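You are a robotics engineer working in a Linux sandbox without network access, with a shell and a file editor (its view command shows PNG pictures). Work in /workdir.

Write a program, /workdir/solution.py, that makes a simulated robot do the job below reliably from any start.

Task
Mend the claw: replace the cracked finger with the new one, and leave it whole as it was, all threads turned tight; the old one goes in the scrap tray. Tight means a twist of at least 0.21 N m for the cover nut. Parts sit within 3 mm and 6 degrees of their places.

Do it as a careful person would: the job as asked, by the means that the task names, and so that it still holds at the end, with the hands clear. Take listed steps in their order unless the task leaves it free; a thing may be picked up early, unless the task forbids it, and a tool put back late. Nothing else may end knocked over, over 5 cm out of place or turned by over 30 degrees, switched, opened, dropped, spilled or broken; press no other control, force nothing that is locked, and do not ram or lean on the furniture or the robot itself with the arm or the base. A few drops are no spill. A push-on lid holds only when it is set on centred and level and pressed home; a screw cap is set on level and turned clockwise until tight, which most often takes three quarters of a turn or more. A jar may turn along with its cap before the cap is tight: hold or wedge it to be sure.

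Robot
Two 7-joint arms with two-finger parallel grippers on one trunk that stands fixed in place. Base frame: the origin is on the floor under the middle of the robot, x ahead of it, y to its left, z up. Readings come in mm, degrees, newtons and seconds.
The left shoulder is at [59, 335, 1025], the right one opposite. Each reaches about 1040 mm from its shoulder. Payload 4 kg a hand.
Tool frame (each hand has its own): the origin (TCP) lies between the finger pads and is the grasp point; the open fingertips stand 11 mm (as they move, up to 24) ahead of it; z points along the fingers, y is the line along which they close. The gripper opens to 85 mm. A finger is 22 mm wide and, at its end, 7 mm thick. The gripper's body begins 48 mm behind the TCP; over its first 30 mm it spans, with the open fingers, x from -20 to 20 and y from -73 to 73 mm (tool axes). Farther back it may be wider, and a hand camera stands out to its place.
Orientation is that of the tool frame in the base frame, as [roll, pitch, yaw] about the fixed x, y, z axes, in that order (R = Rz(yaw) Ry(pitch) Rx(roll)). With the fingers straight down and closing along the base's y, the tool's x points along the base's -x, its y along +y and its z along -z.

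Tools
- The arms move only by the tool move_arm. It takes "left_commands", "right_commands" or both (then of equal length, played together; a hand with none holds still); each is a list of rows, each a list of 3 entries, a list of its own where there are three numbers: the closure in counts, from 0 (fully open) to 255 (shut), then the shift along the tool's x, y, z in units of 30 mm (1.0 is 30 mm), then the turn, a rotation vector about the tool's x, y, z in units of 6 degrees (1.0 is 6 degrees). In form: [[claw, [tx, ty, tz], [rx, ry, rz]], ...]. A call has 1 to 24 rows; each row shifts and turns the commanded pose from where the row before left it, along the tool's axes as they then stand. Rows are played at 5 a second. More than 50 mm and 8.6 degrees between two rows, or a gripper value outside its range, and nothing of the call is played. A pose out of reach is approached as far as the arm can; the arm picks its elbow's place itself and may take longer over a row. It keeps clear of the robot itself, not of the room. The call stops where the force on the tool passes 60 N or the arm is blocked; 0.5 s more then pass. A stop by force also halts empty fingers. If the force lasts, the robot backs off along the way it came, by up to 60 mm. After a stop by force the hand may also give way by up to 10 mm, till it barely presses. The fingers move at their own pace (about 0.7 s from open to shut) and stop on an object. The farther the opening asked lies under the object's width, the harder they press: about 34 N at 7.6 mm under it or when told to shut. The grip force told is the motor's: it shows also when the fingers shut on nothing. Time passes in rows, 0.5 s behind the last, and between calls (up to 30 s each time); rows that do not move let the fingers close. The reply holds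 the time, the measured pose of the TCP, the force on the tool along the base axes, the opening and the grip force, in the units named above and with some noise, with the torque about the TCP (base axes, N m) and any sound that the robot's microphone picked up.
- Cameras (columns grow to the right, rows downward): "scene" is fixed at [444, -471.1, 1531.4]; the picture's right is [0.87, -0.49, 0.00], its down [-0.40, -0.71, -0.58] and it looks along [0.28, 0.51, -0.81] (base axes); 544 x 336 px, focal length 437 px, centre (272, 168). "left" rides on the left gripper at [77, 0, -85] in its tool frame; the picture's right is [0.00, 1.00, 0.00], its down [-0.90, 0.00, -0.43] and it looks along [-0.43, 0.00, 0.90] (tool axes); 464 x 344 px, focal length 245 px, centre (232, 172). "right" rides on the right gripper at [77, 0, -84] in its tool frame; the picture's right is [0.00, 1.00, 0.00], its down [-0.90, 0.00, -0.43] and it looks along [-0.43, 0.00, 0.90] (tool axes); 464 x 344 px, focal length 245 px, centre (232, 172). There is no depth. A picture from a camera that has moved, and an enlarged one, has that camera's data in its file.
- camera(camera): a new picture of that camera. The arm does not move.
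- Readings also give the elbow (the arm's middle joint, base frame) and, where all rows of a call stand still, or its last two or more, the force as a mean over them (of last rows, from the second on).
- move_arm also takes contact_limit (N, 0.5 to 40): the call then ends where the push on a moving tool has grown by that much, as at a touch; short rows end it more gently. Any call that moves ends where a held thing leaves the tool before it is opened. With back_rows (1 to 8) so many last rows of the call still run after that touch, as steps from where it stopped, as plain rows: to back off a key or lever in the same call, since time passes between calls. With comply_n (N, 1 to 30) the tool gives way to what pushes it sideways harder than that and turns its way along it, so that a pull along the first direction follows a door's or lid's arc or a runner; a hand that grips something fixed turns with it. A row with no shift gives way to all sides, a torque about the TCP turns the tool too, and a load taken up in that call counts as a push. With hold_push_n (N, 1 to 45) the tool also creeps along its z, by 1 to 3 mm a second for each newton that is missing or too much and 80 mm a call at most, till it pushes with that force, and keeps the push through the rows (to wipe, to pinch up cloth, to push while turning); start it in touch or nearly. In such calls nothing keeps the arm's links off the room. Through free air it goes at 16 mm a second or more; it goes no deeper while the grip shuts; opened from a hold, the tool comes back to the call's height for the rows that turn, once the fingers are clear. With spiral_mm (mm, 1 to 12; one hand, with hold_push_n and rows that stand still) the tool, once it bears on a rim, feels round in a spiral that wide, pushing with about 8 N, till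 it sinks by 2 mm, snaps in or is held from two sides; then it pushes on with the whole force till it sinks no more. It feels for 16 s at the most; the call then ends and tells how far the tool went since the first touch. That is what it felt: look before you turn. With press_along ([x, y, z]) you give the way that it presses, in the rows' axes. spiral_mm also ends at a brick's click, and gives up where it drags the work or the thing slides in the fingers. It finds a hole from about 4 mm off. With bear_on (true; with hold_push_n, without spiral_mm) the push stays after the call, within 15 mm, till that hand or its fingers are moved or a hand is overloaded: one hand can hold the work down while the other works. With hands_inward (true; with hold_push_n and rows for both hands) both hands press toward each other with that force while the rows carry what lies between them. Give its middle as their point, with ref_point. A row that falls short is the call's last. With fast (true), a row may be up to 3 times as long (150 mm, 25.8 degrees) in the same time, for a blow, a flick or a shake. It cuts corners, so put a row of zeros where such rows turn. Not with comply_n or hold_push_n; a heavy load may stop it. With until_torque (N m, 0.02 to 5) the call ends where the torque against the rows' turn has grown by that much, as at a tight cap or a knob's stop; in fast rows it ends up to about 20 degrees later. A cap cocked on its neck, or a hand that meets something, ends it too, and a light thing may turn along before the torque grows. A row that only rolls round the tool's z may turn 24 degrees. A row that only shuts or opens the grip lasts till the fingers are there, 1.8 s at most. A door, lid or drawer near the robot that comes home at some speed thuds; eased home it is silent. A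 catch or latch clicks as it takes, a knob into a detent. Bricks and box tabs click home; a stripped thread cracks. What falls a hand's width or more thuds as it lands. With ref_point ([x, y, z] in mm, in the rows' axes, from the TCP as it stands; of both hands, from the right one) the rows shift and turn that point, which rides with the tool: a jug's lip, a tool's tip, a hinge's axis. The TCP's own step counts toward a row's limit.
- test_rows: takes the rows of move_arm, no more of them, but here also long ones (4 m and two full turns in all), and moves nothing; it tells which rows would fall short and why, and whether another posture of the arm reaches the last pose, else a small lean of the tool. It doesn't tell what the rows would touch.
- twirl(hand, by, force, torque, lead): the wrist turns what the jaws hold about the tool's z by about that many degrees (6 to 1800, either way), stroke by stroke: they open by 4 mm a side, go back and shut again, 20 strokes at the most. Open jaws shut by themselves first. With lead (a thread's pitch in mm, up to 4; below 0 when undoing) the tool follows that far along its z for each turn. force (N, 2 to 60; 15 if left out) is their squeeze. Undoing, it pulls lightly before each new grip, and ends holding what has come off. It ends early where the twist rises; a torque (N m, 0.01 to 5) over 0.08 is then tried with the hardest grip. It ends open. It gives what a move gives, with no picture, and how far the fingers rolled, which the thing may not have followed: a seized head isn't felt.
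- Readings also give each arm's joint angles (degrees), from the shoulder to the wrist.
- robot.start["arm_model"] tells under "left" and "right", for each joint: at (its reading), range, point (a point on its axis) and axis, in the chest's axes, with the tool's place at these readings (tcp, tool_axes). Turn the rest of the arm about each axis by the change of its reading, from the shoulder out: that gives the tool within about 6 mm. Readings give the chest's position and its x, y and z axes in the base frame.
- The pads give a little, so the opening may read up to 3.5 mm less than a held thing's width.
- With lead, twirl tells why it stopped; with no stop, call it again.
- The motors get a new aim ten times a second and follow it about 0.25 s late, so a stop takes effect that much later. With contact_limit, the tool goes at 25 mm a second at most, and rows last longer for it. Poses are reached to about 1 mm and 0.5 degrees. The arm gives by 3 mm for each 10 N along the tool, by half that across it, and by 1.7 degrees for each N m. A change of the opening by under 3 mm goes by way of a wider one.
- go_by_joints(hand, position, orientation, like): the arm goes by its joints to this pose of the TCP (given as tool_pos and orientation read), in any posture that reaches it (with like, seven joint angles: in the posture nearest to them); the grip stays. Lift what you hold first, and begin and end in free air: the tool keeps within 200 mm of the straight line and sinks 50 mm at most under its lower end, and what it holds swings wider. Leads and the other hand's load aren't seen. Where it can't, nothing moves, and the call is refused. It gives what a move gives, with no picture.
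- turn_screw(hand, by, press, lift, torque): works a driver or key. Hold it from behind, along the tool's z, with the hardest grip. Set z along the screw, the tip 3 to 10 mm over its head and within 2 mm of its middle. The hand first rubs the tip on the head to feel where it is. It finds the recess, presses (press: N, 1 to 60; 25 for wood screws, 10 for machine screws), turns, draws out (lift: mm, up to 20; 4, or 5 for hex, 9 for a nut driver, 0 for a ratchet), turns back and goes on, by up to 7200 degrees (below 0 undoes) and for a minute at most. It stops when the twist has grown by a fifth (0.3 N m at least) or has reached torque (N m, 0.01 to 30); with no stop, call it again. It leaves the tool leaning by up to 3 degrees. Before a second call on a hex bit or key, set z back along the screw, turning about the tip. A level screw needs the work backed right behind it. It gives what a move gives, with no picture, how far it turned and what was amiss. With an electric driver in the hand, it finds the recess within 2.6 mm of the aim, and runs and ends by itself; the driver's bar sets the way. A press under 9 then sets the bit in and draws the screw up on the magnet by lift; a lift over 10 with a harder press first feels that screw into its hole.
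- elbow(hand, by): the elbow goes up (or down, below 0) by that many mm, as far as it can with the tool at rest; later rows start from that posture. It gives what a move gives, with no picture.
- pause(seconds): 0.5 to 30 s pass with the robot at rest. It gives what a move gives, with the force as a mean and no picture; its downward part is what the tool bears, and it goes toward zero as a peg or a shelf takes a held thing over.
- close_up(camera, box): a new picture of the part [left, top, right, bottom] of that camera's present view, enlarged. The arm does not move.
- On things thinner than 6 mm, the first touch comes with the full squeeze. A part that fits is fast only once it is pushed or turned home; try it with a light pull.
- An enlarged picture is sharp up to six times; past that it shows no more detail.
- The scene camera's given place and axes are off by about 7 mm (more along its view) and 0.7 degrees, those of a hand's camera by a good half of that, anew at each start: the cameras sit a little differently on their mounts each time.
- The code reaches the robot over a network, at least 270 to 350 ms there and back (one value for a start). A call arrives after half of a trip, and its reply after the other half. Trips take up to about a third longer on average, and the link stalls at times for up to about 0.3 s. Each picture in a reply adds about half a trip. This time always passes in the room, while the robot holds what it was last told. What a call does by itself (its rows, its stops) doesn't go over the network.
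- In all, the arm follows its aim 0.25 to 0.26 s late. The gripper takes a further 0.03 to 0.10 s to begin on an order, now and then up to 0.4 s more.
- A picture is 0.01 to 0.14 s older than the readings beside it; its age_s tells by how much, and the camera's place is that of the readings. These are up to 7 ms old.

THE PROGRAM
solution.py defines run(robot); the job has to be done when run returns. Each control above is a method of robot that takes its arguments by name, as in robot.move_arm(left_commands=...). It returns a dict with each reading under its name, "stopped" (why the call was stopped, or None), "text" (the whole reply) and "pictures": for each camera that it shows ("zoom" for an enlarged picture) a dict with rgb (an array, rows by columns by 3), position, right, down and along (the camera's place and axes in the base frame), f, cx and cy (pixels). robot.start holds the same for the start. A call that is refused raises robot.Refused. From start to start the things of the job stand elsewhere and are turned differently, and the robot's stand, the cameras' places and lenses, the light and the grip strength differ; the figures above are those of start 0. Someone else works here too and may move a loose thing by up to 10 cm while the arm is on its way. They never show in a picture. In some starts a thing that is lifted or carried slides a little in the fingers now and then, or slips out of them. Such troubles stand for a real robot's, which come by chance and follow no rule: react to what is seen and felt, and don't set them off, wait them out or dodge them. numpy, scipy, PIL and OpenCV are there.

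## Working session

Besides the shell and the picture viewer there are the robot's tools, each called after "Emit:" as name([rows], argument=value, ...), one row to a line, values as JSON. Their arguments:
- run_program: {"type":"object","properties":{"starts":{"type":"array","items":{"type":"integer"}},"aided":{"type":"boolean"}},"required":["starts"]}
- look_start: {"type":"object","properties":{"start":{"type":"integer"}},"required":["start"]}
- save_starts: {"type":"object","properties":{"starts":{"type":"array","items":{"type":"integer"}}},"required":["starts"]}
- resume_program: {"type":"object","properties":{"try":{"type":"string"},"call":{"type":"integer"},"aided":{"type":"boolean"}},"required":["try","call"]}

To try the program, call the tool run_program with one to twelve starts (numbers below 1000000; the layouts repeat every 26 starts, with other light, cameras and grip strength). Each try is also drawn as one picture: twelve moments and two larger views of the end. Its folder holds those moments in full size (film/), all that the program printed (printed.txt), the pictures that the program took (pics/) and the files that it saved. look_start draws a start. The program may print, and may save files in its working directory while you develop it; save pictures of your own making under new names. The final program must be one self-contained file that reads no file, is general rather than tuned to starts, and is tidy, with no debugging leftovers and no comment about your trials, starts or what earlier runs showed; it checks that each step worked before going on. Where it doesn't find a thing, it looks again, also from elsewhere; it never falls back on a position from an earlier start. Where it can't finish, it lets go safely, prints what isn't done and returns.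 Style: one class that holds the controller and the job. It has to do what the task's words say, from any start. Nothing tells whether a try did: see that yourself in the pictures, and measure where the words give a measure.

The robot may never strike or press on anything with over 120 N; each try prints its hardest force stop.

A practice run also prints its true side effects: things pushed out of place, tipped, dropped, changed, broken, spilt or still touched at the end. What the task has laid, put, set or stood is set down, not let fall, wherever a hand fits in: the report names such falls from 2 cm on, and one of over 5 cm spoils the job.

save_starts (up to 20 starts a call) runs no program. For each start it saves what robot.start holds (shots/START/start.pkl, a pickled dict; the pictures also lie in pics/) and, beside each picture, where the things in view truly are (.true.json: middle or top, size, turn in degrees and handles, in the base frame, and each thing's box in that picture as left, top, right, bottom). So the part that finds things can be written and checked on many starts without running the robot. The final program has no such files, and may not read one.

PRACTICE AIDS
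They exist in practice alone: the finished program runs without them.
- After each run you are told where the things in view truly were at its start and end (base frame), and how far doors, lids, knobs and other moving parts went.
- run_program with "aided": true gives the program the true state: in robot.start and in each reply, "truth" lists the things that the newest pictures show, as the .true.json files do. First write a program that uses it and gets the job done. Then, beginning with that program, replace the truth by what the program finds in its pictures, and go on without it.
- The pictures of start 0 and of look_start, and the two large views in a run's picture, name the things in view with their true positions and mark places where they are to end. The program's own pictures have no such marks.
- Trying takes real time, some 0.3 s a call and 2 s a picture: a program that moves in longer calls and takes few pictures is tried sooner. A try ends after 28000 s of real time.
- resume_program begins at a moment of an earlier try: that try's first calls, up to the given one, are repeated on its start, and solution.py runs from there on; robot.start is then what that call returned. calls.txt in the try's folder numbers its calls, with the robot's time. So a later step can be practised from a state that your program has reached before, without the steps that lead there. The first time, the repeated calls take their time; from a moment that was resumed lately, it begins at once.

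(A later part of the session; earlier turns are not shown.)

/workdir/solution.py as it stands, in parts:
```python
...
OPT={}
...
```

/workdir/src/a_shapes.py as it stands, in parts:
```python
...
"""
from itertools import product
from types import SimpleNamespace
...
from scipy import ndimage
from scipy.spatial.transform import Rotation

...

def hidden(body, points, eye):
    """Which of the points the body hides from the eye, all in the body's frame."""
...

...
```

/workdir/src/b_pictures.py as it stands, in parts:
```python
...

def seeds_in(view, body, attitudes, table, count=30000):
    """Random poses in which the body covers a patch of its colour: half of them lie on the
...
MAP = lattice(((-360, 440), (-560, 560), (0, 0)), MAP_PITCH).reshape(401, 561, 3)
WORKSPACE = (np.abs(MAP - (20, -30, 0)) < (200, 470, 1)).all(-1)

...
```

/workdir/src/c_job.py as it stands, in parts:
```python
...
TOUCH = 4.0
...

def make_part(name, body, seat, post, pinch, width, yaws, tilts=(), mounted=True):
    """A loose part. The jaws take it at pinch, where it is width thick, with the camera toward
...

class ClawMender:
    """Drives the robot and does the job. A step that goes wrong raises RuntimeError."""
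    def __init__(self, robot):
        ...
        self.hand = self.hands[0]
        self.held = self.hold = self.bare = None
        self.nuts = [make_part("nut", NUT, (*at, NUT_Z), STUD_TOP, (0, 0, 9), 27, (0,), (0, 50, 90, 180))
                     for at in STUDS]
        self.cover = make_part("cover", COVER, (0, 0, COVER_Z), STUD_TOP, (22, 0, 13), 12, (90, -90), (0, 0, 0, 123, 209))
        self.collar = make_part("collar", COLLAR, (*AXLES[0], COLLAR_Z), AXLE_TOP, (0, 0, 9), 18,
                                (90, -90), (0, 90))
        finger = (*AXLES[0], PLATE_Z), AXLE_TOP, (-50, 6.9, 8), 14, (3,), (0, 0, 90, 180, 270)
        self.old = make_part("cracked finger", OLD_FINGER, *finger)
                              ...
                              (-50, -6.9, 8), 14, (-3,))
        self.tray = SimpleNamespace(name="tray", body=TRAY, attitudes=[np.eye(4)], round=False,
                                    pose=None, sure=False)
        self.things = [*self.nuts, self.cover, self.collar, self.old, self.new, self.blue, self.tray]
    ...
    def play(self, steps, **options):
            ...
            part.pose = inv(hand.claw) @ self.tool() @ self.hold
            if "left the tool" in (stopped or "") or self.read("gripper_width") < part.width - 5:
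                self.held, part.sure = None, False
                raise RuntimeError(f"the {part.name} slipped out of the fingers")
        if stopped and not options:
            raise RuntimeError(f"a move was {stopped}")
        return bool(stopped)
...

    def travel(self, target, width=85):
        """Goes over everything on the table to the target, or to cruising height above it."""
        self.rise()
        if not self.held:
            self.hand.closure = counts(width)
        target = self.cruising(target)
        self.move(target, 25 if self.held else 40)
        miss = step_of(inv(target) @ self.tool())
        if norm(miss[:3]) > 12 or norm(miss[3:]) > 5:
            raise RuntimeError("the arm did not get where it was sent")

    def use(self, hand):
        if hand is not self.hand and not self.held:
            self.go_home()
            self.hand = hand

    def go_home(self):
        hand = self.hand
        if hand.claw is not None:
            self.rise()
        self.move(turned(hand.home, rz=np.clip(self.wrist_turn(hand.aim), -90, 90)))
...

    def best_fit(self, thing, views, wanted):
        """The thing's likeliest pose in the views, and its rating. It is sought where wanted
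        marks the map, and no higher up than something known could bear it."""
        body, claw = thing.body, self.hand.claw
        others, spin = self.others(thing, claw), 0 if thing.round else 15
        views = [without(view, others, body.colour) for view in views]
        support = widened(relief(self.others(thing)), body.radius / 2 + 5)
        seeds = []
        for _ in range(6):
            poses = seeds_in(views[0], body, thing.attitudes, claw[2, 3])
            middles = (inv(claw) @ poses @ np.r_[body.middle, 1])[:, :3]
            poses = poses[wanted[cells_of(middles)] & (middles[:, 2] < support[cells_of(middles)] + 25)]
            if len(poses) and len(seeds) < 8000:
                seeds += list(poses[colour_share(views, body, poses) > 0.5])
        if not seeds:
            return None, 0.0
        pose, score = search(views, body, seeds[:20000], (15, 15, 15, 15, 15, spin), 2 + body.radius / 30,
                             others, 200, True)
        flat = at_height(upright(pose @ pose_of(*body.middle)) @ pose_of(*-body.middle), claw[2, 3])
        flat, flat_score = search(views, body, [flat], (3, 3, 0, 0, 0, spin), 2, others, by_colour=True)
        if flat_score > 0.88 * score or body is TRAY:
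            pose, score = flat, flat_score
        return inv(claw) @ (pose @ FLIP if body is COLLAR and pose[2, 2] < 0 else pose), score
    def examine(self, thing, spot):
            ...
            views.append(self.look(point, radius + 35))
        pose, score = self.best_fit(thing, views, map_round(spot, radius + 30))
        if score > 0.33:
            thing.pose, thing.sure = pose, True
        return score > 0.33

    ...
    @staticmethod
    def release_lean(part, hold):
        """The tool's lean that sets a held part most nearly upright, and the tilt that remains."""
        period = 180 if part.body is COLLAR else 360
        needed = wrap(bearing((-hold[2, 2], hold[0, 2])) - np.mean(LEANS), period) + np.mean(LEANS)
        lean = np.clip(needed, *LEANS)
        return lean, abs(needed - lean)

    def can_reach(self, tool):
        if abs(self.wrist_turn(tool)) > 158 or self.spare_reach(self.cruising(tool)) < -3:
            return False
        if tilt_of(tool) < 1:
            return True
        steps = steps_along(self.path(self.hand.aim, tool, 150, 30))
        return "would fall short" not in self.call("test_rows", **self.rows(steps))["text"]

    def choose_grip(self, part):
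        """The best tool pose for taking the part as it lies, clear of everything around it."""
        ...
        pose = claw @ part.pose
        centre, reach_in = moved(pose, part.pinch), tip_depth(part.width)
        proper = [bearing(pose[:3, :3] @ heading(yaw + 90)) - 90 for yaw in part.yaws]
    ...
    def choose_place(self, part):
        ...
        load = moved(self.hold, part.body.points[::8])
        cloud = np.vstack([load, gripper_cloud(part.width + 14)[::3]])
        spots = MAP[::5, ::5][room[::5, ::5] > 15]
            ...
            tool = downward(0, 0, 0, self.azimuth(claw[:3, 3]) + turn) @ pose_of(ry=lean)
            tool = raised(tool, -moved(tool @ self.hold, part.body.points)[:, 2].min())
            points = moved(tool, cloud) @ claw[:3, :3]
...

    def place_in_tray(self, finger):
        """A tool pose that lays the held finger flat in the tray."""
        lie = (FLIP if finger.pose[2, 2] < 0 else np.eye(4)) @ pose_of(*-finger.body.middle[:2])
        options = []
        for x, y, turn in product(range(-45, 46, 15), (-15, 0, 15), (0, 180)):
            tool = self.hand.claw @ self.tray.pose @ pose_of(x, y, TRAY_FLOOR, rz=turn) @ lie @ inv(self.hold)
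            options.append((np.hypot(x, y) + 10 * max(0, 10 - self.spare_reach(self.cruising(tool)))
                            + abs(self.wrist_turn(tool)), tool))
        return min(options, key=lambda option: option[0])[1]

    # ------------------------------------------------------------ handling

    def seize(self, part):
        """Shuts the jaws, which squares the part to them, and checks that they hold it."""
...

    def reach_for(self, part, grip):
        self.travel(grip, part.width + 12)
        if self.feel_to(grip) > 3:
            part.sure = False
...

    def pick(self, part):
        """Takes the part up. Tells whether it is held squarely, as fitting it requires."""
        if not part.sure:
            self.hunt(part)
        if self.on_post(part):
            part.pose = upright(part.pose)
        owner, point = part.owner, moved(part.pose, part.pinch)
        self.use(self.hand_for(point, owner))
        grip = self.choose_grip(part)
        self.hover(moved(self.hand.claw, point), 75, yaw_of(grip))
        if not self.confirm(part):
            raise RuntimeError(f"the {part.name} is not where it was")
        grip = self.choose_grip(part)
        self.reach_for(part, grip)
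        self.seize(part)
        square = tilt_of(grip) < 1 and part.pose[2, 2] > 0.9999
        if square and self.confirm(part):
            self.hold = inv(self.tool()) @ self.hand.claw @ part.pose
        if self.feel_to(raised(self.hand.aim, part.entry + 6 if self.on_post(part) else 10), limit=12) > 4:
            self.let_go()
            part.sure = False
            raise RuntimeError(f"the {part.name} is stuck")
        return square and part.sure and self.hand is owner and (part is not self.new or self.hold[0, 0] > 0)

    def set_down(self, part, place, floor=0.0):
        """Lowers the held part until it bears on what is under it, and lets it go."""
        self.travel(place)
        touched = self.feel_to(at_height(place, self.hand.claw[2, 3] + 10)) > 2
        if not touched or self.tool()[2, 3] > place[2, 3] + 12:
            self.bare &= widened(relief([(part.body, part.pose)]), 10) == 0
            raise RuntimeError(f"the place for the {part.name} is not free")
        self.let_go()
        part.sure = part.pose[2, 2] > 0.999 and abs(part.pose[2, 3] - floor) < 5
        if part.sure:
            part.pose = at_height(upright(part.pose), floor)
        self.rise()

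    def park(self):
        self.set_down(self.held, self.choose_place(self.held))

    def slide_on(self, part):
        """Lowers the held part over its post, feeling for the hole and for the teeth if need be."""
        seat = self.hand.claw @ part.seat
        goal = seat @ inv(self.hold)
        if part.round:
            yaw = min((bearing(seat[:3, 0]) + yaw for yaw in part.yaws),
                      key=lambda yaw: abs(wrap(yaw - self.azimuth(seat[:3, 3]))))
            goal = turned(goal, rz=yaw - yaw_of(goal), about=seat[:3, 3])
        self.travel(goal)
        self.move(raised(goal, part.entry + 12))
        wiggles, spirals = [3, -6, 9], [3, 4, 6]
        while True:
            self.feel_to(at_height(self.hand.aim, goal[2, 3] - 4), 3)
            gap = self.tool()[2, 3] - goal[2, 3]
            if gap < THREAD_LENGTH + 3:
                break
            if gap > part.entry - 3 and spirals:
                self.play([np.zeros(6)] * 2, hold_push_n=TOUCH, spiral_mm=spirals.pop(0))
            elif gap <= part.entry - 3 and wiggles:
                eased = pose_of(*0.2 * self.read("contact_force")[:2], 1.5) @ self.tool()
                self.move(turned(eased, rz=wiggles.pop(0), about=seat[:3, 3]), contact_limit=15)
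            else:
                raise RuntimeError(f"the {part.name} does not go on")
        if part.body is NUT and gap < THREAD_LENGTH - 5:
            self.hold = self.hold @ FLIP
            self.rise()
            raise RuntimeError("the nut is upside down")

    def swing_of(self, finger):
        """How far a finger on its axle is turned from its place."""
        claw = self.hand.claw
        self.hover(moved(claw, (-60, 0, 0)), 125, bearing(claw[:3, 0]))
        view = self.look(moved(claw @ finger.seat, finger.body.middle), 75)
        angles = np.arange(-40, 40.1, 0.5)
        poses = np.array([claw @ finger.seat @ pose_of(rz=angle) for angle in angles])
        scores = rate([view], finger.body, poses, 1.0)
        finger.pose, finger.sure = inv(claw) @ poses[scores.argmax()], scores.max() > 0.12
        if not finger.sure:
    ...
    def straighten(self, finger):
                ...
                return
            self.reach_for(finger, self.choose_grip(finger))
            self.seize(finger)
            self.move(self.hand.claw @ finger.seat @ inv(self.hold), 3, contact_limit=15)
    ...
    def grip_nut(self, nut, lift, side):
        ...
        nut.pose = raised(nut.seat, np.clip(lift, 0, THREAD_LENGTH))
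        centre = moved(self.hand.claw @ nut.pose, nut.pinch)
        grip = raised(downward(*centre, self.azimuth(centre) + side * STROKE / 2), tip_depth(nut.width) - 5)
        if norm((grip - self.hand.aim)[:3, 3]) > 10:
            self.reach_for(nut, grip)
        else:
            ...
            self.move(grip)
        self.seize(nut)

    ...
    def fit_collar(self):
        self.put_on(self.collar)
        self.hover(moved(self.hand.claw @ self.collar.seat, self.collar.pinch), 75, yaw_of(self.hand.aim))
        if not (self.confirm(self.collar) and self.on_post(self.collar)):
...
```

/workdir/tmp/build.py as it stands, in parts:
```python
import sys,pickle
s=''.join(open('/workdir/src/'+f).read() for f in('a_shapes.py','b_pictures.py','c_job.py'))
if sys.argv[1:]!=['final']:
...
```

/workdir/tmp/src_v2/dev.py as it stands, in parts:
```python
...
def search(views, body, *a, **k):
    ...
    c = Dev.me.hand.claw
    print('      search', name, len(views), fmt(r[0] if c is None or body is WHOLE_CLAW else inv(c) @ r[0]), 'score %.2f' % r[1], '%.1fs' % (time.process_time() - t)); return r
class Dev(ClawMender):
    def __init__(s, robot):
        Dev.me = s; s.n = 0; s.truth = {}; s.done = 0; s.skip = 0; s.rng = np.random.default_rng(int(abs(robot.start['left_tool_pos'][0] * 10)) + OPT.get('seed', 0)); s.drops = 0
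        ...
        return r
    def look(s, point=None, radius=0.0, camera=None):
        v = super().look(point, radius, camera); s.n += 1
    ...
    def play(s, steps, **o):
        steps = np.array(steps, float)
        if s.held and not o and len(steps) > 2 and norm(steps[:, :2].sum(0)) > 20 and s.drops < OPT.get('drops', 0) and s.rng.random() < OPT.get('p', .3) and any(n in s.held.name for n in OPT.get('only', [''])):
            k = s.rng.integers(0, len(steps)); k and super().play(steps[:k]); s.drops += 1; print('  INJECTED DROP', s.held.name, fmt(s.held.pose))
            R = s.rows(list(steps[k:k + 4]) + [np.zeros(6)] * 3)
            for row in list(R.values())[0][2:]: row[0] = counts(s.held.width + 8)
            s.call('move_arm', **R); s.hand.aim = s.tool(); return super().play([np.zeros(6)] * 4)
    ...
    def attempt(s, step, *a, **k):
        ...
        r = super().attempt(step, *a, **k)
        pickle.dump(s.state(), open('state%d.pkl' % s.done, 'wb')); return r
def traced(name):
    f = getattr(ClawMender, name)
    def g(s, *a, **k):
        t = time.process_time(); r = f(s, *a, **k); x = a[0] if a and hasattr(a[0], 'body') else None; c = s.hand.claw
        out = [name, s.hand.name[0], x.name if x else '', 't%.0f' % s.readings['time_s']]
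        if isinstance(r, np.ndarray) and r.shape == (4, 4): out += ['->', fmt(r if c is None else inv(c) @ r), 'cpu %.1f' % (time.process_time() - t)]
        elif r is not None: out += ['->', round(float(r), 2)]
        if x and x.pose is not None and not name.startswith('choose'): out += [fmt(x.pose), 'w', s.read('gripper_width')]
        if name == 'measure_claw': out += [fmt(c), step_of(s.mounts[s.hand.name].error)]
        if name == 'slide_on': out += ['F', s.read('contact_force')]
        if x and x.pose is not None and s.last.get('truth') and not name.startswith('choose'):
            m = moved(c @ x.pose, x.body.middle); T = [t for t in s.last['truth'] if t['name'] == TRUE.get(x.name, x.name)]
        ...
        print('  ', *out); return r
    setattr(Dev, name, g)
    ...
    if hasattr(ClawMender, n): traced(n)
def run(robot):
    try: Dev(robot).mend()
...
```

View /workdir/tmp/v.png

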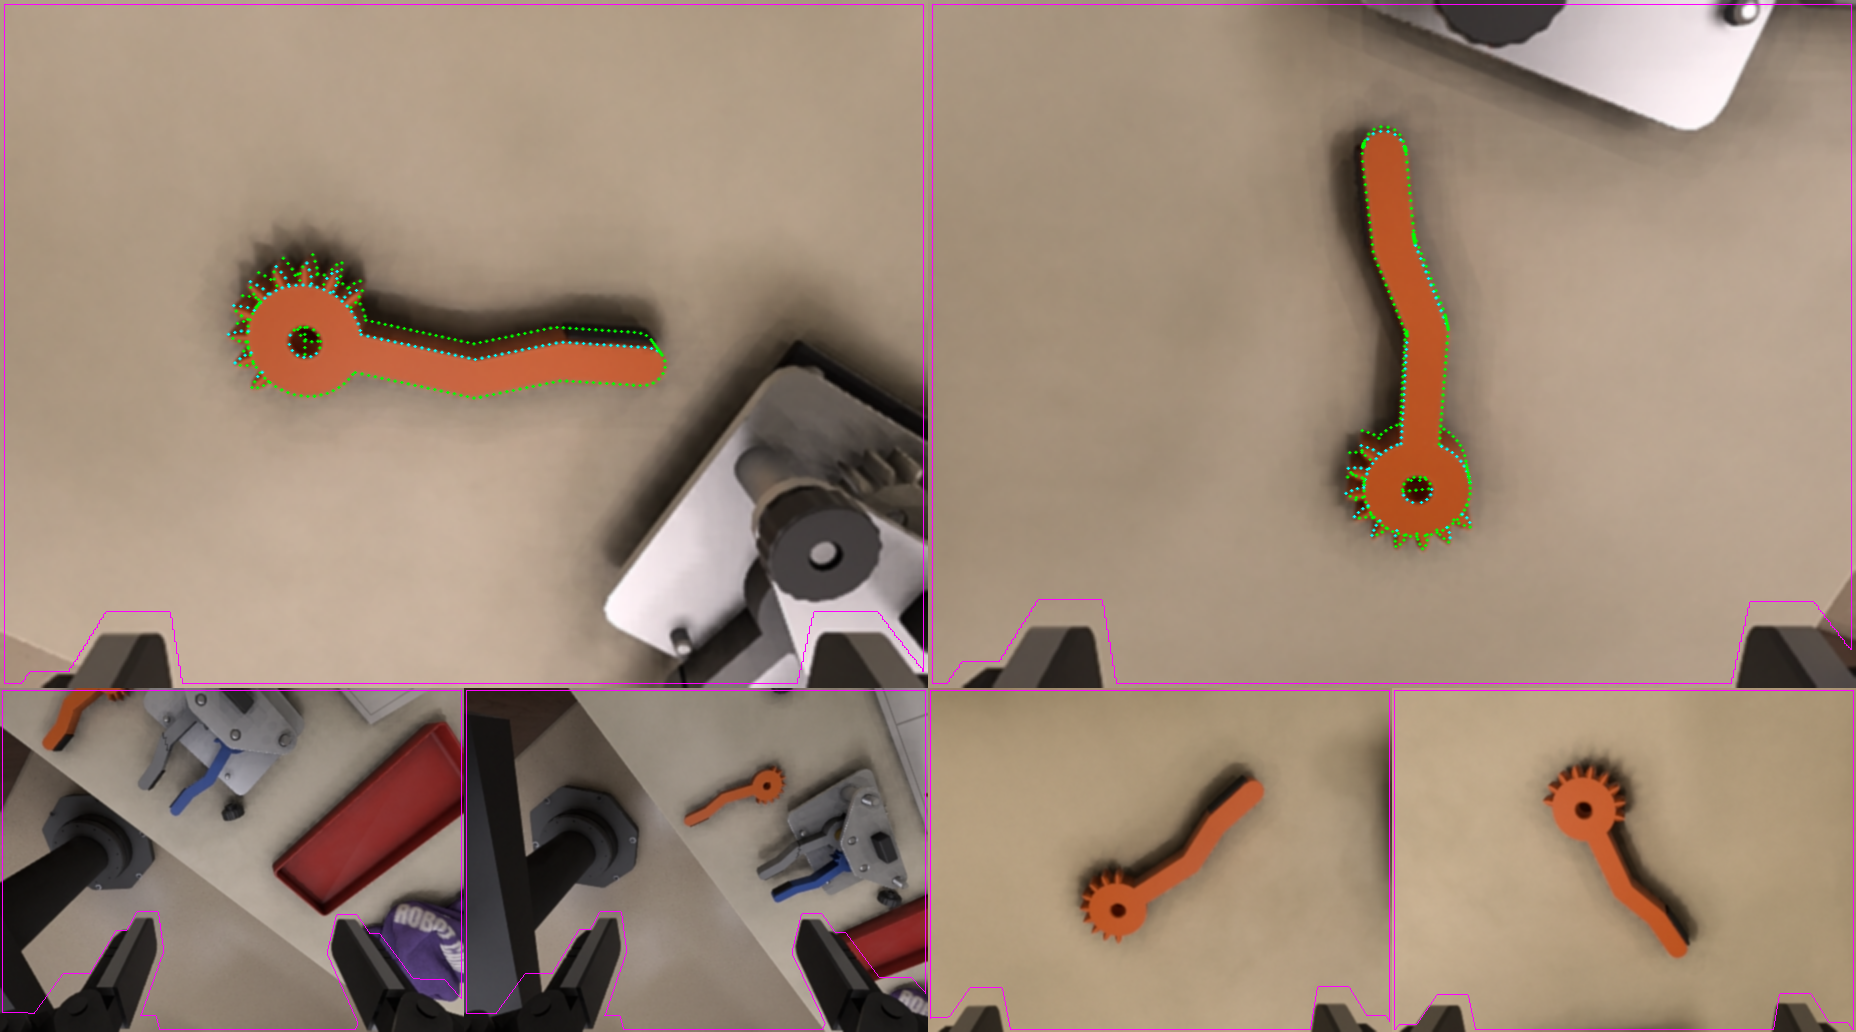

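```bash
cd /workdir && cat > tmp/e4.py <<'E'
import sys; sys.path.insert(0,'/workdir/tmp')
from ed import *
A,B,J='a_shapes.py','b_pictures.py','c_job.py'
redo(B,'seeds_in','''
def seeds_in(view, body, attitude, table, sway, count=60000):
    """Random poses in which the body covers a patch of its colour, lying on the table in this
    attitude. With a sway, half of them are propped up and tilted by about so many degrees."""
    mask = cv2.morphologyEx(np.uint8(colour_map(view, body.colour) * view.clear > 0.4),
                            cv2.MORPH_OPEN, np.ones((3, 3)))
    if not mask.any():
        return np.zeros((0, 4, 4))
    _, labels, stats, _ = cv2.connectedComponentsWithStats(mask)
    chances = 1 / (stats[labels[mask > 0], 4] + body.radius ** 2)
    pixels = RANDOM.choice(np.argwhere(mask)[:, ::-1], count, p=chances / chances.sum())
    propped = RANDOM.random(count) < (0.5 if sway else 0)
    spins = np.c_[np.zeros((count, 5)), RANDOM.uniform(0, 360, count)]
    tilts = RANDOM.normal(size=(count, 6)) * np.outer(propped, (0, 0, 0, sway, sway, 0))
    anchors = RANDOM.choice(body.core, count)
    heights = (moved(attitude, anchors)[:, 2] - lowest(body, attitude)
               + table + propped * RANDOM.uniform(0, TOP_Z, count))
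    poses = poses_of(spins) @ poses_of(tilts) @ attitude
    poses[:, :3, 3] = on_plane(view, pixels, heights) - (poses[:, :3, :3] * anchors[:, None]).sum(2)
    return poses
''')
edit(A,'''def hidden(body''','''def lowest(body, pose):
    return moved(pose, body.points)[:, 2].min()


def hidden(body''')
edit(B,'(20, -30, 0)) < (200, 470, 1)','(35, -30, 0)) < (190, 470, 1)')
edit(J,'-moved(tool @ self.hold, part.body.points)[:, 2].min()','-lowest(part.body, tool @ self.hold)',
'attitudes=[np.eye(4)], round=False,\n                                    pose','attitudes=[], round=False, pose','(0, 0, 0, 123, 209)','(0, 123, 209)','(0, 0, 90, 180, 270)','(0, 90, 180, 270)',
'map_round(spot, radius + 30))','WORKSPACE & map_round(spot, radius + 30))')
redo(J,'best_fit','''
    def best_fit(self, thing, views, wanted):
        """The thing's likeliest pose in the views, and its rating. It is sought where wanted
        marks the map, no higher up than something known could bear it, and for choice flat."""
        body, claw = thing.body, self.hand.claw
        others, spin = self.others(thing, claw), 0 if thing.round else 15
        views = [without(view, others, body.colour) for view in views]
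        support = widened(relief(self.others(thing)), body.radius / 2 + 5)
        best = None, 0.0
        for attitude, sway in [(np.eye(4), 0)] + [(attitude, 15) for attitude in thing.attitudes]:
            seeds = seeds_in(views[0], body, attitude, claw[2, 3], sway)
            spots = (inv(claw) @ seeds @ np.r_[body.middle, 1])[:, :3]
            seeds = seeds[wanted[cells_of(spots)] & (spots[:, 2] < support[cells_of(spots)] + 25)][:30000]
            if len(seeds):
                shares = colour_share(views, body, seeds)
                pose, score = search(views, body, seeds[shares >= 0.6 * shares.max()][:5000],
                                     (15, 15, sway, sway, sway, spin), 2 + body.radius / 25, others, 70, True)
                score *= ramp(lowest(body, inv(claw) @ pose), -30, -3) if sway else 1.12
                if score > best[1]:
                    best = inv(claw) @ (pose @ FLIP if body is COLLAR and pose[2, 2] < 0 else pose), score
        return best
''')
E
python tmp/e4.py && python tmp/build.py && cat > tmp/t8.sh <<'E'
export OMP_NUM_THREADS=1 OPENBLAS_NUM_THREADS=1; (timeout 560 python tmp/t8.py 0 2 "$@" > tmp/o1 2>&1 & timeout 560 python tmp/t8.py 1 2 "$@" >tmp/o2 2>&1; wait); sort -V tmp/o1 tmp/o2 | sed 's/_start/_/; s/  */ /g' > tmp/o3
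grep -v "| err" tmp/o3 | grep -v " 0\.[012][0-9] "; grep "<<<" tmp/o3; echo "good pairs:"; grep "| err" tmp/o3 | grep -v "<<<" | grep "[0-9], " | sed -E 's/.*\] ([a-z ]+) (0\.[0-9]+).*/\1 \2/' | sort | awk '{v=$NF; $NF=""; a[$0]=a[$0]" "v} END{for(k in a) print k a[k]}';  echo "good wides:"; grep "| err" tmp/o3 | grep -v "<<<" | grep -v "[0-9], " | sed -E 's/.*\] ([a-z ]+) (0\.[0-9]+).*/\1 \2/' | sort | awk '{v=$NF; $NF=""; a[$0]=a[$0]" "v} END{for(k in a) print k a[k]}'; wc -l < tmp/o3
E
bash tmp/t8.sh '015*'
```

```text
5_7 [48, 49] cracked finger 0.31 [ 125. -470. 11.] y-91 t73 9s
5_7 [50, 51] cracked finger 0.33 [ 125. -452. 9.] y84 t92 8s
5_7 [57] cracked finger 0.39 [218. 70. 24.] y100 t55 4s
5_7 [58, 59] cracked finger 0.34 [239. 25. 20.] y-77 t93 9s
5_7 [44] cracked finger 0.41 [-36. -91. 31.] y156 t97 | err 25.7 y164 t172 <<< 5s
5_22 [57] cracked finger 0.23 [-48. 283. 12.] y-114 t66 | err 345.9 y-42 t91 <<< 4s
5_22 [62] cracked finger 0.24 [ -2. -452. 31.] y-98 t85 | err 395.2 y-42 t91 <<< 4s
5_22 [65] cracked finger 0.21 [ -2. -25. 71.] y-96 t128 | err 44.7 y-42 t91 <<< 4s
good pairs:
new finger  0.47 0.58 0.58 0.58 0.60 0.61 0.66 0.67
cover  0.53 0.64 0.74
nut  0.63 0.65 0.76 0.78 0.81 0.81 0.82 0.82 0.82 0.83 0.85 0.86
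cracked finger  0.48
collar  0.73 0.84
tray  0.66 0.68 0.72 0.73
good wides:
new finger  0.37 0.46 0.51 0.53 0.57 0.58 0.58 0.75
cover  0.56 0.78 0.81
nut  0.35 0.40 0.57 0.59 0.60 0.60 0.62 0.65 0.65 0.71 0.73 0.75
cracked finger  0.41 0.44 0.52 0.54
collar  0.60 0.65
tray  0.43 0.49 0.52 0.55
85
```

```bash
cd /workdir && cat > tmp/e5.py <<'E'
import sys,re; sys.path.insert(0,'/workdir/tmp')
from ed import *
A,B,J='a_shapes.py','b_pictures.py','c_job.py'
edit(A,'from scipy.spatial.transform','from scipy.spatial import cKDTree\nfrom scipy.spatial.transform','from itertools','from collections import namedtuple\nfrom itertools')
s=open('src/c_job.py').read()
a,b=s.index('def make_part'),s.index('class ClawMender')
s=s[:a].rstrip('\n')+'''

# Where the jaws can take a part: a point, the line along which they close, and the thickness
# there. The first of each list is the grip for fitting the part.
Pinch = namedtuple("Pinch", "point axis width")
FINGER_PINCHES = [Pinch((-50, 6.9, 8), heading(93), 14), Pinch((-50, 6.9, 8), (0, 0, 1), 16),
                  Pinch((-29, 4.6, 8), heading(81), 12), Pinch((-29, 4.6, 8), (0, 0, 1), 16),
                  Pinch((-86, 0.5, 8), heading(90), 13), Pinch((-86, 1, 8), (0, 0, 1), 16)]
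COVER_PINCHES = [Pinch((22, 0, 13), (1, 0, 0), 12), Pinch((13, 0, 2.5), (1, 0, 0), 49),
                 Pinch((22, 0, 10.3), (0, 0, 1), 20.5)]


def make_part(name, body, seat, post, pinches, tilts, ends=(), mounted=True):
    """A loose part. post is the height of the post that it goes over, tilts are those at which
    it can come to rest, and at one of the ends a second hand can take it."""
    return SimpleNamespace(name=name, body=body, seat=pose_of(*seat), entry=post - seat[2],
                           pinches=pinches, handle=pinches[0].point, ends=ends, owner=None,
                           attitudes=[pose_of(0, 0, 0, *tilt * body.along) for tilt in tilts],
                           round=body is NUT or body is COLLAR,
                           pose=pose_of(*seat) if mounted else None, sure=mounted)


'''+s[b:]
a,b=s.index('        self.held = self.hold = self.bare'),s.index('        self.tray = Simple')
s=s[:a]+'''        self.held = self.hold = self.pinch = self.bare = None
        self.tried_grips = []
        self.nuts = [make_part("nut", NUT, (*at, NUT_Z), STUD_TOP, [Pinch((0, 0, 9), (0, 1, 0), 27)],
                               (0, 50, 90, 180)) for at in STUDS]
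        self.cover = make_part("cover", COVER, (0, 0, COVER_Z), STUD_TOP, COVER_PINCHES, (0, 90, -123, 151),
                               [(24, 54, 2.5), (24, -54, 2.5)])
        self.collar = make_part("collar", COLLAR, (*AXLES[0], COLLAR_Z), AXLE_TOP,
                                [Pinch((0, 0, 9), (1, 0, 0), 18)], (0, 90))
        finger = (*AXLES[0], PLATE_Z), AXLE_TOP, FINGER_PINCHES, (0, 90, 180, 270), [(-91, 1, 8)]
        self.old = make_part("cracked finger", OLD_FINGER, *finger)
        self.new = make_part("new finger", NEW_FINGER, *finger, mounted=False)
        self.blue = make_part("blue finger", BLUE_FINGER, (*AXLES[1], PLATE_Z), AXLE_TOP,
                              [Pinch((-50, -6.9, 8), heading(87), 14)], ())
'''+s[b:]
s=s.replace('part.pinch)','part.handle)').replace('nut.pinch)','nut.handle)').replace('collar.pinch)','collar.handle)')
open('src/c_job.py','w').write(s)
edit(J,'''< part.width - 5:''','''< self.pinch.width - 7:''',
'''        if stopped and not options:
            raise RuntimeError(f"a move was {stopped}")''','''        if stopped and (not options or "blocked" in stopped or "passed its limit" in stopped):
            raise RuntimeError(f"a move was {stopped}")''',
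'''        if score > 0.33:
            thing.pose, thing.sure = pose, True
        return score > 0.33''','''        likely = not thing.round and thing.pose is not None and norm(thing.pose[:2, 3] - spot[:2]) < 180
        thing.sure = score > (0.33 if likely else 0.45)
        if thing.sure:
            thing.pose = pose
        return thing.sure''',
'''        self.tray = SimpleNamespace(name="tray", body=TRAY, attitudes=[], round=False, pose''','''        self.tray = SimpleNamespace(name="tray", body=TRAY, attitudes=[], round=False, pose''',
'gripper_cloud(part.width + 14)','gripper_cloud(self.pinch.width + 14)',
'''            yaw = min((bearing(seat[:3, 0]) + yaw for yaw in part.yaws),
                      key=lambda yaw: abs(wrap(yaw - self.azimuth(seat[:3, 3]))))
            goal = turned(goal, rz=yaw - yaw_of(goal), about=seat[:3, 3])''',
'''            goal = turned(goal, rz=yaw_of(self.fitting_grip(part, seat)) - yaw_of(goal), about=seat[:3, 3])''',
'''        grip = raised(downward(*centre, self.azimuth(centre) + side * STROKE / 2), tip_depth(nut.width) - 5)
        if norm((grip - self.hand.aim)[:3, 3]) > 10:
            self.reach_for(nut, grip)''','''        grip = downward(*centre, self.azimuth(centre) + side * STROKE / 2)
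        if norm((grip - self.hand.aim)[:3, 3]) > 10:
            self.reach_for(nut, grip, nut.pinches[0])''',
'''        centre = moved(self.hand.claw @ nut.pose, nut.handle)
''','''        centre = self.fitting_grip(nut, self.hand.claw @ nut.pose)[:3, 3]
''','''        self.seize(nut)''','''        self.seize(nut, nut.pinches[0])''',
'''            self.reach_for(finger, self.choose_grip(finger))
            self.seize(finger)''','''            grip, pinch = self.choose_grip(finger)
            self.reach_for(finger, grip, pinch)
            self.seize(finger, pinch)''',
'''            self.bare &= widened(relief([(part.body, part.pose)]), 10) == 0
''','')
redo(J,'travel','''
    def travel(self, target, width=85):
        """Goes over everything on the table to the target, or to cruising height above it.
        On the way the hand is as upright as its reach allows."""
        self.rise()
        if not self.held:
            self.hand.closure = counts(width)
        stops = [self.hand.aim, self.cruising(target)]
        if max(map(tilt_of, stops)) > 8:
            stops[1:1] = [self.within_reach(downward(*at[:3, 3], yaw_of(at)), at[:3, 3]) for at in stops]
        poses = [self.cruising(pose) for start, end in zip(stops, stops[1:])
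                 for pose in self.path(start, end, 25 if self.held else 40)[1:]]
        self.play(steps_along([self.hand.aim] + poses))
        self.check_arrival(stops[-1])

    def check_arrival(self, target):
        miss = step_of(inv(target) @ self.tool())
        if norm(miss[:3]) > 12 or norm(miss[3:]) > 5:
            raise RuntimeError("the arm did not get where it was sent")
''')
redo(J,'release_lean','''
    def release_lean(part, hold):
        """The tool's lean that levels a long part or sets a round one most nearly upright,
        and the tilt that remains."""
        up = hold[:3, 2] if part.round else np.cross(hold[:3, :3] @ part.body.along, (0, 1, 0))
        middle = np.mean(LEANS)
        needed = wrap(bearing((-up[2], up[0])) - middle, 360 if part.body is NUT else 180) + middle
        lean = np.clip(needed, *LEANS)
        return lean, abs(needed - lean)
''')
edit(J,'''            return True
        steps = steps_along''','''            return True
        wrist = moved(tool, (0, 0, -self.hand.wrist))
        if norm((wrist - self.hand.shoulder)[:2]) < 300 or (moved(inv(self.hand.claw), wrist)[:2] > WRIST_ROOM).any():
            return False
        steps = steps_along''','''TIGHT =''','''WRIST_ROOM = (140, 360)
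TIGHT =''')
redo(J,'choose_grip','''
    def fitting_grip(self, part, pose):
        """The tool pose that holds a part as it is fitted."""
        point, axis, width = part.pinches[0]
        yaw = bearing((self.hand.claw if part.round else pose)[:3, :3] @ axis)
        grips = [raised(downward(*moved(pose, point), yaw + turn), tip_depth(width) - 5) for turn in (90, -90)]
        return min(grips, key=lambda tool: abs(self.wrist_turn(tool)))

    @staticmethod
    def squaring(part, hold, pinch):
        """The turn, in the tool's axes, that the shutting jaws give a part."""
        axis = hold[1, :3] * (1, 1, 0) if part.round else np.array(pinch.axis)
        axis = unit(hold[:3, :3] @ axis)
        turn = np.cross(axis * np.sign(axis[1]), (0, 1, 0))
        return unit(turn) * np.degrees(np.arcsin(min(norm(turn), 1)))

    def possible_grips(self, part):
        """Tool poses that would take the part as it lies, each with its pinch and its drawback."""
        pose = self.hand.claw @ part.pose
        if not part.round:
            axes = [(pinch, pose[:3, :3] @ pinch.axis) for pinch in part.pinches]
            ways = [(pinch, bearing(axis) + turn) for pinch, axis in axes for turn in (90, -90)
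                    if abs(axis[2]) < 0.8]
        elif tilt_of(pose) < 20:
            ways = [(part.pinches[0], yaw) for yaw in range(0, 360, 15)]
        else:
            ways = [(part.pinches[0], bearing(pose[:3, 2]) + turn) for turn in (0, 180, 15, -15, 165, -165)]
        for (pinch, yaw), pitch, roll in product(ways, (0, -12, -25, 12, 25, 40, 55), (0, 12, -12, 24, -24)):
            tool = downward(*moved(pose, pinch.point), yaw) @ pose_of(ry=pitch) @ pose_of(rx=roll)
            hold = inv(tool) @ pose
            askew = np.sin(np.radians(norm(self.squaring(part, hold, pinch))))
            cost = (0.3 * abs(pitch) + 0.3 * abs(roll) + 60 * askew + self.release_lean(part, hold)[1]
                    + 0.02 * abs(self.wrist_turn(tool)) + norm(np.subtract(pinch.point, part.handle))
                    + 25 * (len(part.ends) == 1 and hold[0, 0] < 0))
            for depth in (5, 2, -1):
                reach_in = depth + askew * pinch.width / 2 - tip_depth(pinch.width)
                yield tool @ pose_of(z=reach_in), pinch, cost + 0.5 * (5 - depth) ** 2

    def choose_grip(self, part):
        """The best tool pose and pinch for taking the part, clear of everything around it."""
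        claw = self.hand.claw
        if self.on_post(part):
            return self.fitting_grip(part, claw @ part.pose), part.pinches[0]
        matter = cKDTree(np.vstack([moved(pose, body.bulk[::3]) for body, pose in self.others(part)]))
        strange = ~self.bare & (relief(self.others(part)) == 0)
        clouds = {width: np.vstack([gripper_cloud(width + 12), gripper_cloud(width)])
                  for _, _, width in part.pinches}
        best, least = None, np.inf
        for tool, pinch, cost in sorted(self.possible_grips(part), key=lambda grip: grip[2]):
            if cost > least:
                break
            points = moved(inv(claw) @ tool, clouds[pinch.width])
            points = points[points[:, 2] < 150]
            gaps = matter.query(points, distance_upper_bound=10)[0]
            cost += (5 * (gaps < 2.2).sum() + 0.03 * (gaps < 10).sum() + 40 * max(0, 0.5 - points[:, 2].min())
                     + 10 * strange[cells_of(points)].mean()
                     + 40 * sum(norm(step_of(inv(tool) @ tried)) < 15 for tried in self.tried_grips))
            if cost < least and self.can_reach(tool):
                best, least = (tool, pinch), cost
        if best is None:
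            raise RuntimeError(f"the {part.name} lies out of reach")
        return best
''')
redo(J,'place_in_tray','''
    def place_in_tray(self, finger):
        """A tool pose that lays the held finger along the tray's floor."""
        tool = downward(0, 0, 0) @ pose_of(ry=self.release_lean(finger, self.hold)[0])
        pose = tool @ self.hold
        tool = pose_of(*-moved(pose, finger.body.middle)[:2], TRAY_FLOOR - lowest(finger.body, pose)) @ tool
        options = []
        for x, y, turn in product(range(-45, 46, 15), (-15, 0, 15), (0, 180)):
            place = self.hand.claw @ self.tray.pose @ pose_of(x, y, rz=turn) @ tool
            options.append((np.hypot(x, y) + 10 * max(0, 10 - self.spare_reach(self.cruising(place)))
                            + abs(self.wrist_turn(place)), place))
        return min(options, key=lambda option: option[0])[1]
''')
redo(J,'seize','''
    def seize(self, part, pinch):
        """Shuts the jaws and checks by their opening that they hold the part."""
        self.jaws(0)
        if abs(self.read("gripper_width") - pinch.width) > 3.5:
            part.sure = False
            raise RuntimeError(f"the fingers missed the {part.name}")
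        hold = inv(self.tool()) @ self.hand.claw @ part.pose
        self.hold = turned(hold, *self.squaring(part, hold, pinch), about=moved(hold, pinch.point))
        self.held, self.pinch = part, pinch
''')
edit(J,'''def reach_for(self, part, grip):
        self.travel(grip, part.width + 12)
        if self.feel_to(grip) > 3:''','''def reach_for(self, part, grip, pinch):
        """Comes down beside or over the part and then in along the fingers."""
        ready = grip @ pose_of(z=-25)
        self.travel(ready, pinch.width + 12)
        way = self.path(self.hand.aim, ready, 5) + self.path(ready, grip, 5)[1:]
        self.play(steps_along(way), contact_limit=TOUCH)
        if norm((self.tool() - grip)[:3, 3]) > 3.5:''')
redo(J,'pick','''
    def pick(self, part):
        """Takes the part up. Tells whether it is held squarely, as fitting it requires."""
        if not part.sure:
            self.hunt(part)
        if self.on_post(part):
            part.pose = upright(part.pose)
        point, level = moved(part.pose, part.handle), part.pose[2, 2] > 0.9999
        self.use(self.hand_for(point, part.owner))
        if level:
            self.hover(moved(self.hand.claw, point), 75, yaw_of(self.choose_grip(part)[0]))
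            if not self.confirm(part):
                raise RuntimeError(f"the {part.name} is not where it was")
        grip, pinch = self.choose_grip(part)
        self.tried_grips.append(grip)
        self.reach_for(part, grip, pinch)
        self.seize(part, pinch)
        square = level and tilt_of(grip) < 1 and pinch is part.pinches[0] and self.confirm(part)
        if square:
            self.hold = inv(self.tool()) @ self.hand.claw @ part.pose
        self.lift(part)
        self.tried_grips.clear()
        return square and self.hand is part.owner and (part is not self.new or self.hold[0, 0] > 0)

    def lift(self, part):
        """Lifts the held part off its post or the table, drawing it out from under the claw."""
        mounted = self.on_post(part)
        for _ in range(4):
            start = self.hand.aim
            if self.feel_to(raised(start, part.entry + 6 if mounted else 45), limit=12 if mounted else 6) < 4:
                return
            away = heading(bearing(moved(part.pose, part.body.middle))) * (0 if mounted else 20)
            self.move(raised(start, 2), 5, contact_limit=12)
            self.move(pose_of(*self.hand.claw[:3, :3] @ away) @ self.hand.aim, 5, contact_limit=12)
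        self.let_go()
        part.sure = False
        raise RuntimeError(f"the {part.name} is stuck")
''')
redo(J,'park','''
    def park(self):
        """Stands the held part on the table, the right way up if it can."""
        part = self.held
        central = norm(np.subtract(self.pinch.point, part.handle)) < 25
        if self.hold[2, 2] > -0.3 and central and (part is self.cover or part is self.new and self.hold[0, 0] > 0):
            self.turn_over(part)
        place = self.choose_place(part)
        try:
            self.set_down(part, place)
        finally:
            if self.held:
                self.bare &= ~map_round(moved(inv(self.hand.claw), place[:3, 3]), 40)

    def turn_over(self, part):
        """The other hand takes the held part by its end and rolls it upright for a new grip."""
        hand, claw = self.hand, self.hand.claw
        helper, = (other for other in self.hands if other is not hand)
        spot = min((moved(claw, (-60, y, 140)) for y in (-150, 150)),
                   key=lambda spot: abs(norm(spot - helper.shoulder) - 800))
        outward = bearing(spot - helper.shoulder)
        self.travel(downward(*spot, outward) @ pose_of(ry=self.release_lean(part, self.hold)[0]))
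        end = min(moved(claw @ part.pose, part.ends), key=lambda end: norm(end - helper.shoulder))
        level = downward(*end, outward) @ pose_of(ry=90) @ pose_of(z=-12)
        roll = -bearing(level[:3, :3].T @ (claw @ part.pose)[:3, 2])
        grip = level @ pose_of(rz=np.copysign(90, roll) - roll)
        try:
            with self.working_with(helper):
                helper.closure = counts(50)
                for pose in (level @ pose_of(z=-70), grip @ pose_of(z=-70)):
                    self.move(pose)
                self.move(grip, 5, contact_limit=TOUCH)
                self.check_arrival(grip)
                self.jaws(0)
                if self.read("gripper_width") < 2:
                    raise RuntimeError(f"the other hand missed the {part.name}")
            self.let_go()
            self.move(raised(hand.aim, 65), 15)
            with self.working_with(helper):
                self.roll(roll)
            part.pose = upright(inv(claw) @ grip @ pose_of(rz=roll) @ inv(grip) @ claw @ part.pose)
            self.move(raised(self.fitting_grip(part, claw @ part.pose), 55))
            self.confirm(part)
            self.jaws(40)
            self.feel_to(self.fitting_grip(part, claw @ part.pose))
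            self.seize(part, part.pinches[0])
        finally:
            part.sure = False
            with self.working_with(helper):
                self.jaws(50)
                self.move(helper.aim @ pose_of(z=-70), 15)
                self.move(level @ pose_of(z=-70))
                self.move(helper.home)
''')
edit(J,'''    def go_home(self):''','''    @contextmanager
    def working_with(self, helper):
        """Lets the other hand work for a moment, while this one keeps its place and its load."""
        hand, held = self.hand, self.held
        self.hand, self.held = helper, None
        try:
            yield
        finally:
            self.hand, self.held = hand, held

    def go_home(self):''')
edit(A,'from itertools','from contextlib import contextmanager\nfrom itertools')
edit('dev.py','s.held.width + 8','s.pinch.width + 8',"        out = [name,","        full = r\n        if name == 'choose_grip': r = r[0]\n        out = [name,",
"print('  ', *out); return r","""if name == 'choose_grip': out += [[p is full[1] for p in x.pinches].index(True)]
        print('  ', *out); return full""",'screw_down check_hold','screw_down turn_over',
"        if s.held and not o and","        if s.held and s.held.pose[2, 3] < 110 and not o and",
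"""    print('      search', name""","""    if not (len(a) > 5): print('      search', name""","""(time.process_time() - t)); return r
class""","""(time.process_time() - t))
    return r
class""","""    def look(s,""","""    def best_fit(s, thing, views, wanted):
        r = super().best_fit(thing, views, wanted); print('      search FIT', len(views), r[0] is not None and fmt(r[0]), 'score %.2f' % r[1]); return r
    def look(s,""")
E
python tmp/e5.py && python tmp/build.py && grep -n "\.width\|\.yaws\|\.pinch\b" src/c_job.py | grep -v "pinch.width" ; cat > tmp/t10.py <<'E'
exec(open('/workdir/tmp/vt.py').read())
from scipy.spatial import ConvexHull
def fmt(p): return '(%.1f %.1f %.1f y%.1f t%.1f)' % (*p[:3, 3], yaw_of(p), tilt_of(p))
# rest attitudes
for nm,b in (('cover',COVER),('finger',NEW_FINGER)):
    com=b.bulk.mean(0); h=[moved(p:=pose_of(0,0,0,*a*b.along),com)[2]-lowest(b,p) for a in range(360)]
    print(nm,b.along,com,[(a,round(h[a],1)) for a in range(360) if h[a]<h[a-1] and h[a]<=h[(a+1)%360]])
for r,ns,nm,att in (('015_start3',(72,73),'new',None),('015_start7',(61,62),'old',None),('015_start1',(26,27),'nut',None),('015_start3',(41,42),'cover',151),('015_start3',(41,42),'cover',-123),('015_start3',(41,42),'cover',123),('015_start3',(41,42),'cover',209),('015_start3',(48,49),'collar',None)):
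    vs=[V(r,n) for n in ns]; s=ctl(vs[-1].d['state']); t=s.nuts[1] if nm=='nut' else getattr(s,nm); c=vs[0].claw; n=[0]
    def call(*a,**k): n[0]+=1; return {'text':''}
    s.call=call
    t.pose,sc=s.best_fit(t,vs,map_round(moved(inv(c),vs[0].d['point']),t.body.radius+30))
    if att: t.pose=t.pose@pose_of(ry=att); t.pose=raised(t.pose,-lowest(t.body,t.pose))
    t0=time.time(); g,p=s.choose_grip(t); print(nm,att,'%.2f'%sc,fmt(inv(c)@g),p,'askew',s.squaring(t,inv(g)@c@t.pose,p),n,'%.1fs'%(time.time()-t0))
E
python tmp/t10.py
```

```text
41:        self.held = self.hold = self.pinch = self.bare = None
538:        self.held, self.pinch = part, pinch
602:        central = norm(np.subtract(self.pinch.point, part.handle)) < 25
cover [0. 1. 0.] [17.7  0.   4.2] [(0, np.float64(4.2)), (90, np.float64(20.3)), (123, np.float64(17.5)), (180, np.float64(16.3)), (208, np.float64(15.1)), (270, np.float64(29.7))]
finger [1. 0. 0.] [-31.71   1.48   8.  ] [(0, np.float64(8.0)), (90, np.float64(24.0)), (180, np.float64(8.0)), (270, np.float64(15.2))]
new None 0.71 (-81.2 238.0 41.3 y127.8 t0.0) Pinch(point=(-50, 6.9, 8), axis=(0, 0, 1), width=16) askew [ 0.4  0.  -0. ] [0] 0.1s
old None 0.47 (-64.3 -79.4 35.2 y-18.9 t25.0) Pinch(point=(-50, 6.9, 8), axis=array([-0.05,  1.  ,  0.  ]), width=14) askew [ 6.87 -0.    3.2 ] [5] 0.4s
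nut None 0.64 (-67.7 -79.9 29.8 y-119.9 t25.0) Pinch(point=(0, 0, 9), axis=(0, 1, 0), width=27) askew [ 0. -0.  0.] [1] 0.1s
cover 151 0.64 (-83.9 81.0 26.9 y-96.2 t0.0) Pinch(point=(13, 0, 2.5), axis=(1, 0, 0), width=49) askew [29. -0.  0.] [6] 0.3s
cover -123 0.64 (-64.9 82.8 43.9 y-98.7 t26.7) Pinch(point=(22, 0, 10.3), axis=(0, 0, 1), width=20.5) askew [ 8.39 -0.    6.53] [3] 0.1s
cover 123 0.64 (-100.3 82.7 32.2 y-96.2 t24.0) Pinch(point=(22, 0, 10.3), axis=(0, 0, 1), width=20.5) askew [-9.  0.  0.] [4] 0.1s
cover 209 0.64 (-78.7 80.4 32.2 y-96.2 t24.0) Pinch(point=(22, 0, 13), axis=(1, 0, 0), width=12) askew [-5.  0. -0.] [4] 0.2s
collar None 0.73 (-37.1 223.2 28.5 y-15.0 t0.0) Pinch(point=(0, 0, 9), axis=(1, 0, 0), width=18) askew [ 0.  0. -0.] [0] 0.1s
```

```bash
cd /workdir && cat > tmp/e6.py <<'E'
import sys,re; sys.path.insert(0,'/workdir/tmp')
from ed import *
A,B,J='a_shapes.py','b_pictures.py','c_job.py'
edit(J,'(0, 90, -123, 151),\n                               [','\n                               (0, 90, 123, 180, 208), [',
'''        matter = cKDTree(np.vstack([moved(pose, body.bulk[::3]) for body, pose in self.others(part)]))
        strange = ~self.bare & (relief(self.others(part)) == 0)
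        clouds = {width: np.vstack([gripper_cloud(width + 12), gripper_cloud(width)])
                  for _, _, width in part.pinches}
''','''        matter = cKDTree(np.vstack([moved(pose, body.bulk[::3]) for body, pose in self.others(None)]))
        strange = ~self.bare & (relief(self.others(None)) == 0)
        clouds = {pinch.width: gripper_cloud(pinch.width + 12) for pinch in part.pinches}
''','max(0, 0.5 - points','max(0, 1.5 - points','COVER_PINCHES, \n','COVER_PINCHES,\n')
edit('dev.py','''        pickle.dump(s.state(), open('state%d.pkl' % s.done, 'wb')); return r
''','''        pickle.dump(s.state(), open('state%d.pkl' % s.done, 'wb'))
        if r and 'tumble' in OPT:
            plan = OPT['tumble'][min(OPT['tumble'], key=lambda x: norm(np.subtract(x, s.robot.start['left_tool_pos'])))]
            for name, n in plan.get(s.done, ()):
                for i in range(n):
                    part = s.nuts[1] if name == 'nut' else getattr(s, name)
                    if not (ClawMender.attempt(s, s.tumble, part, tries=2) and ClawMender.attempt(s, s.fix, part, tries=4)): return False
            return s.done < max(plan)
        return r
    def fix(s, part):
        if part is s.old: return s.scrap(part)
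        for _ in range(5):
            if s.pick(part): return print('  FIXED')
            s.park()
        raise RuntimeError('not square')
    def tumble(s, part):
        if not s.held: s.pick(part)
        a = s.rng.uniform(60, 300); r = s.rng.uniform(15, 70); seat = s.hand.claw @ pose_of(*heading(a) * r) @ part.seat
        s.travel(turned(s.fitting_grip(part, seat), rz=s.rng.uniform(-30, 30)))
        print('  INJECTED DROP', part.name, fmt(part.pose)); s.let_go(); part.sure = False; s.call('pause', seconds=1)
''')
s=open('tmp/build.py').read()
s=s.replace("    s+='\\nOPT","    if 'tumble' in O: O['tumble']={tuple(pickle.load(open(f'/workdir/shots/{k}/start.pkl','rb'))['left_tool_pos']):v for k,v in O['tumble'].items()}\n    s+='\\nOPT"); open('tmp/build.py','w').write(s)
E
python tmp/e6.py && ls shots | tr '\n' ' ' && python tmp/build.py "tumble={1:{1:[('new',8)]},22:{1:[('new',8)]},3:{3:[('cover',7)]},7:{1:[('new',8)]}}"
```

```text
0 1 10 11 12 13 14 15 16 17 18 19 2 20 21 22 23 24 25 3 4 5 6 7 8 9 
```

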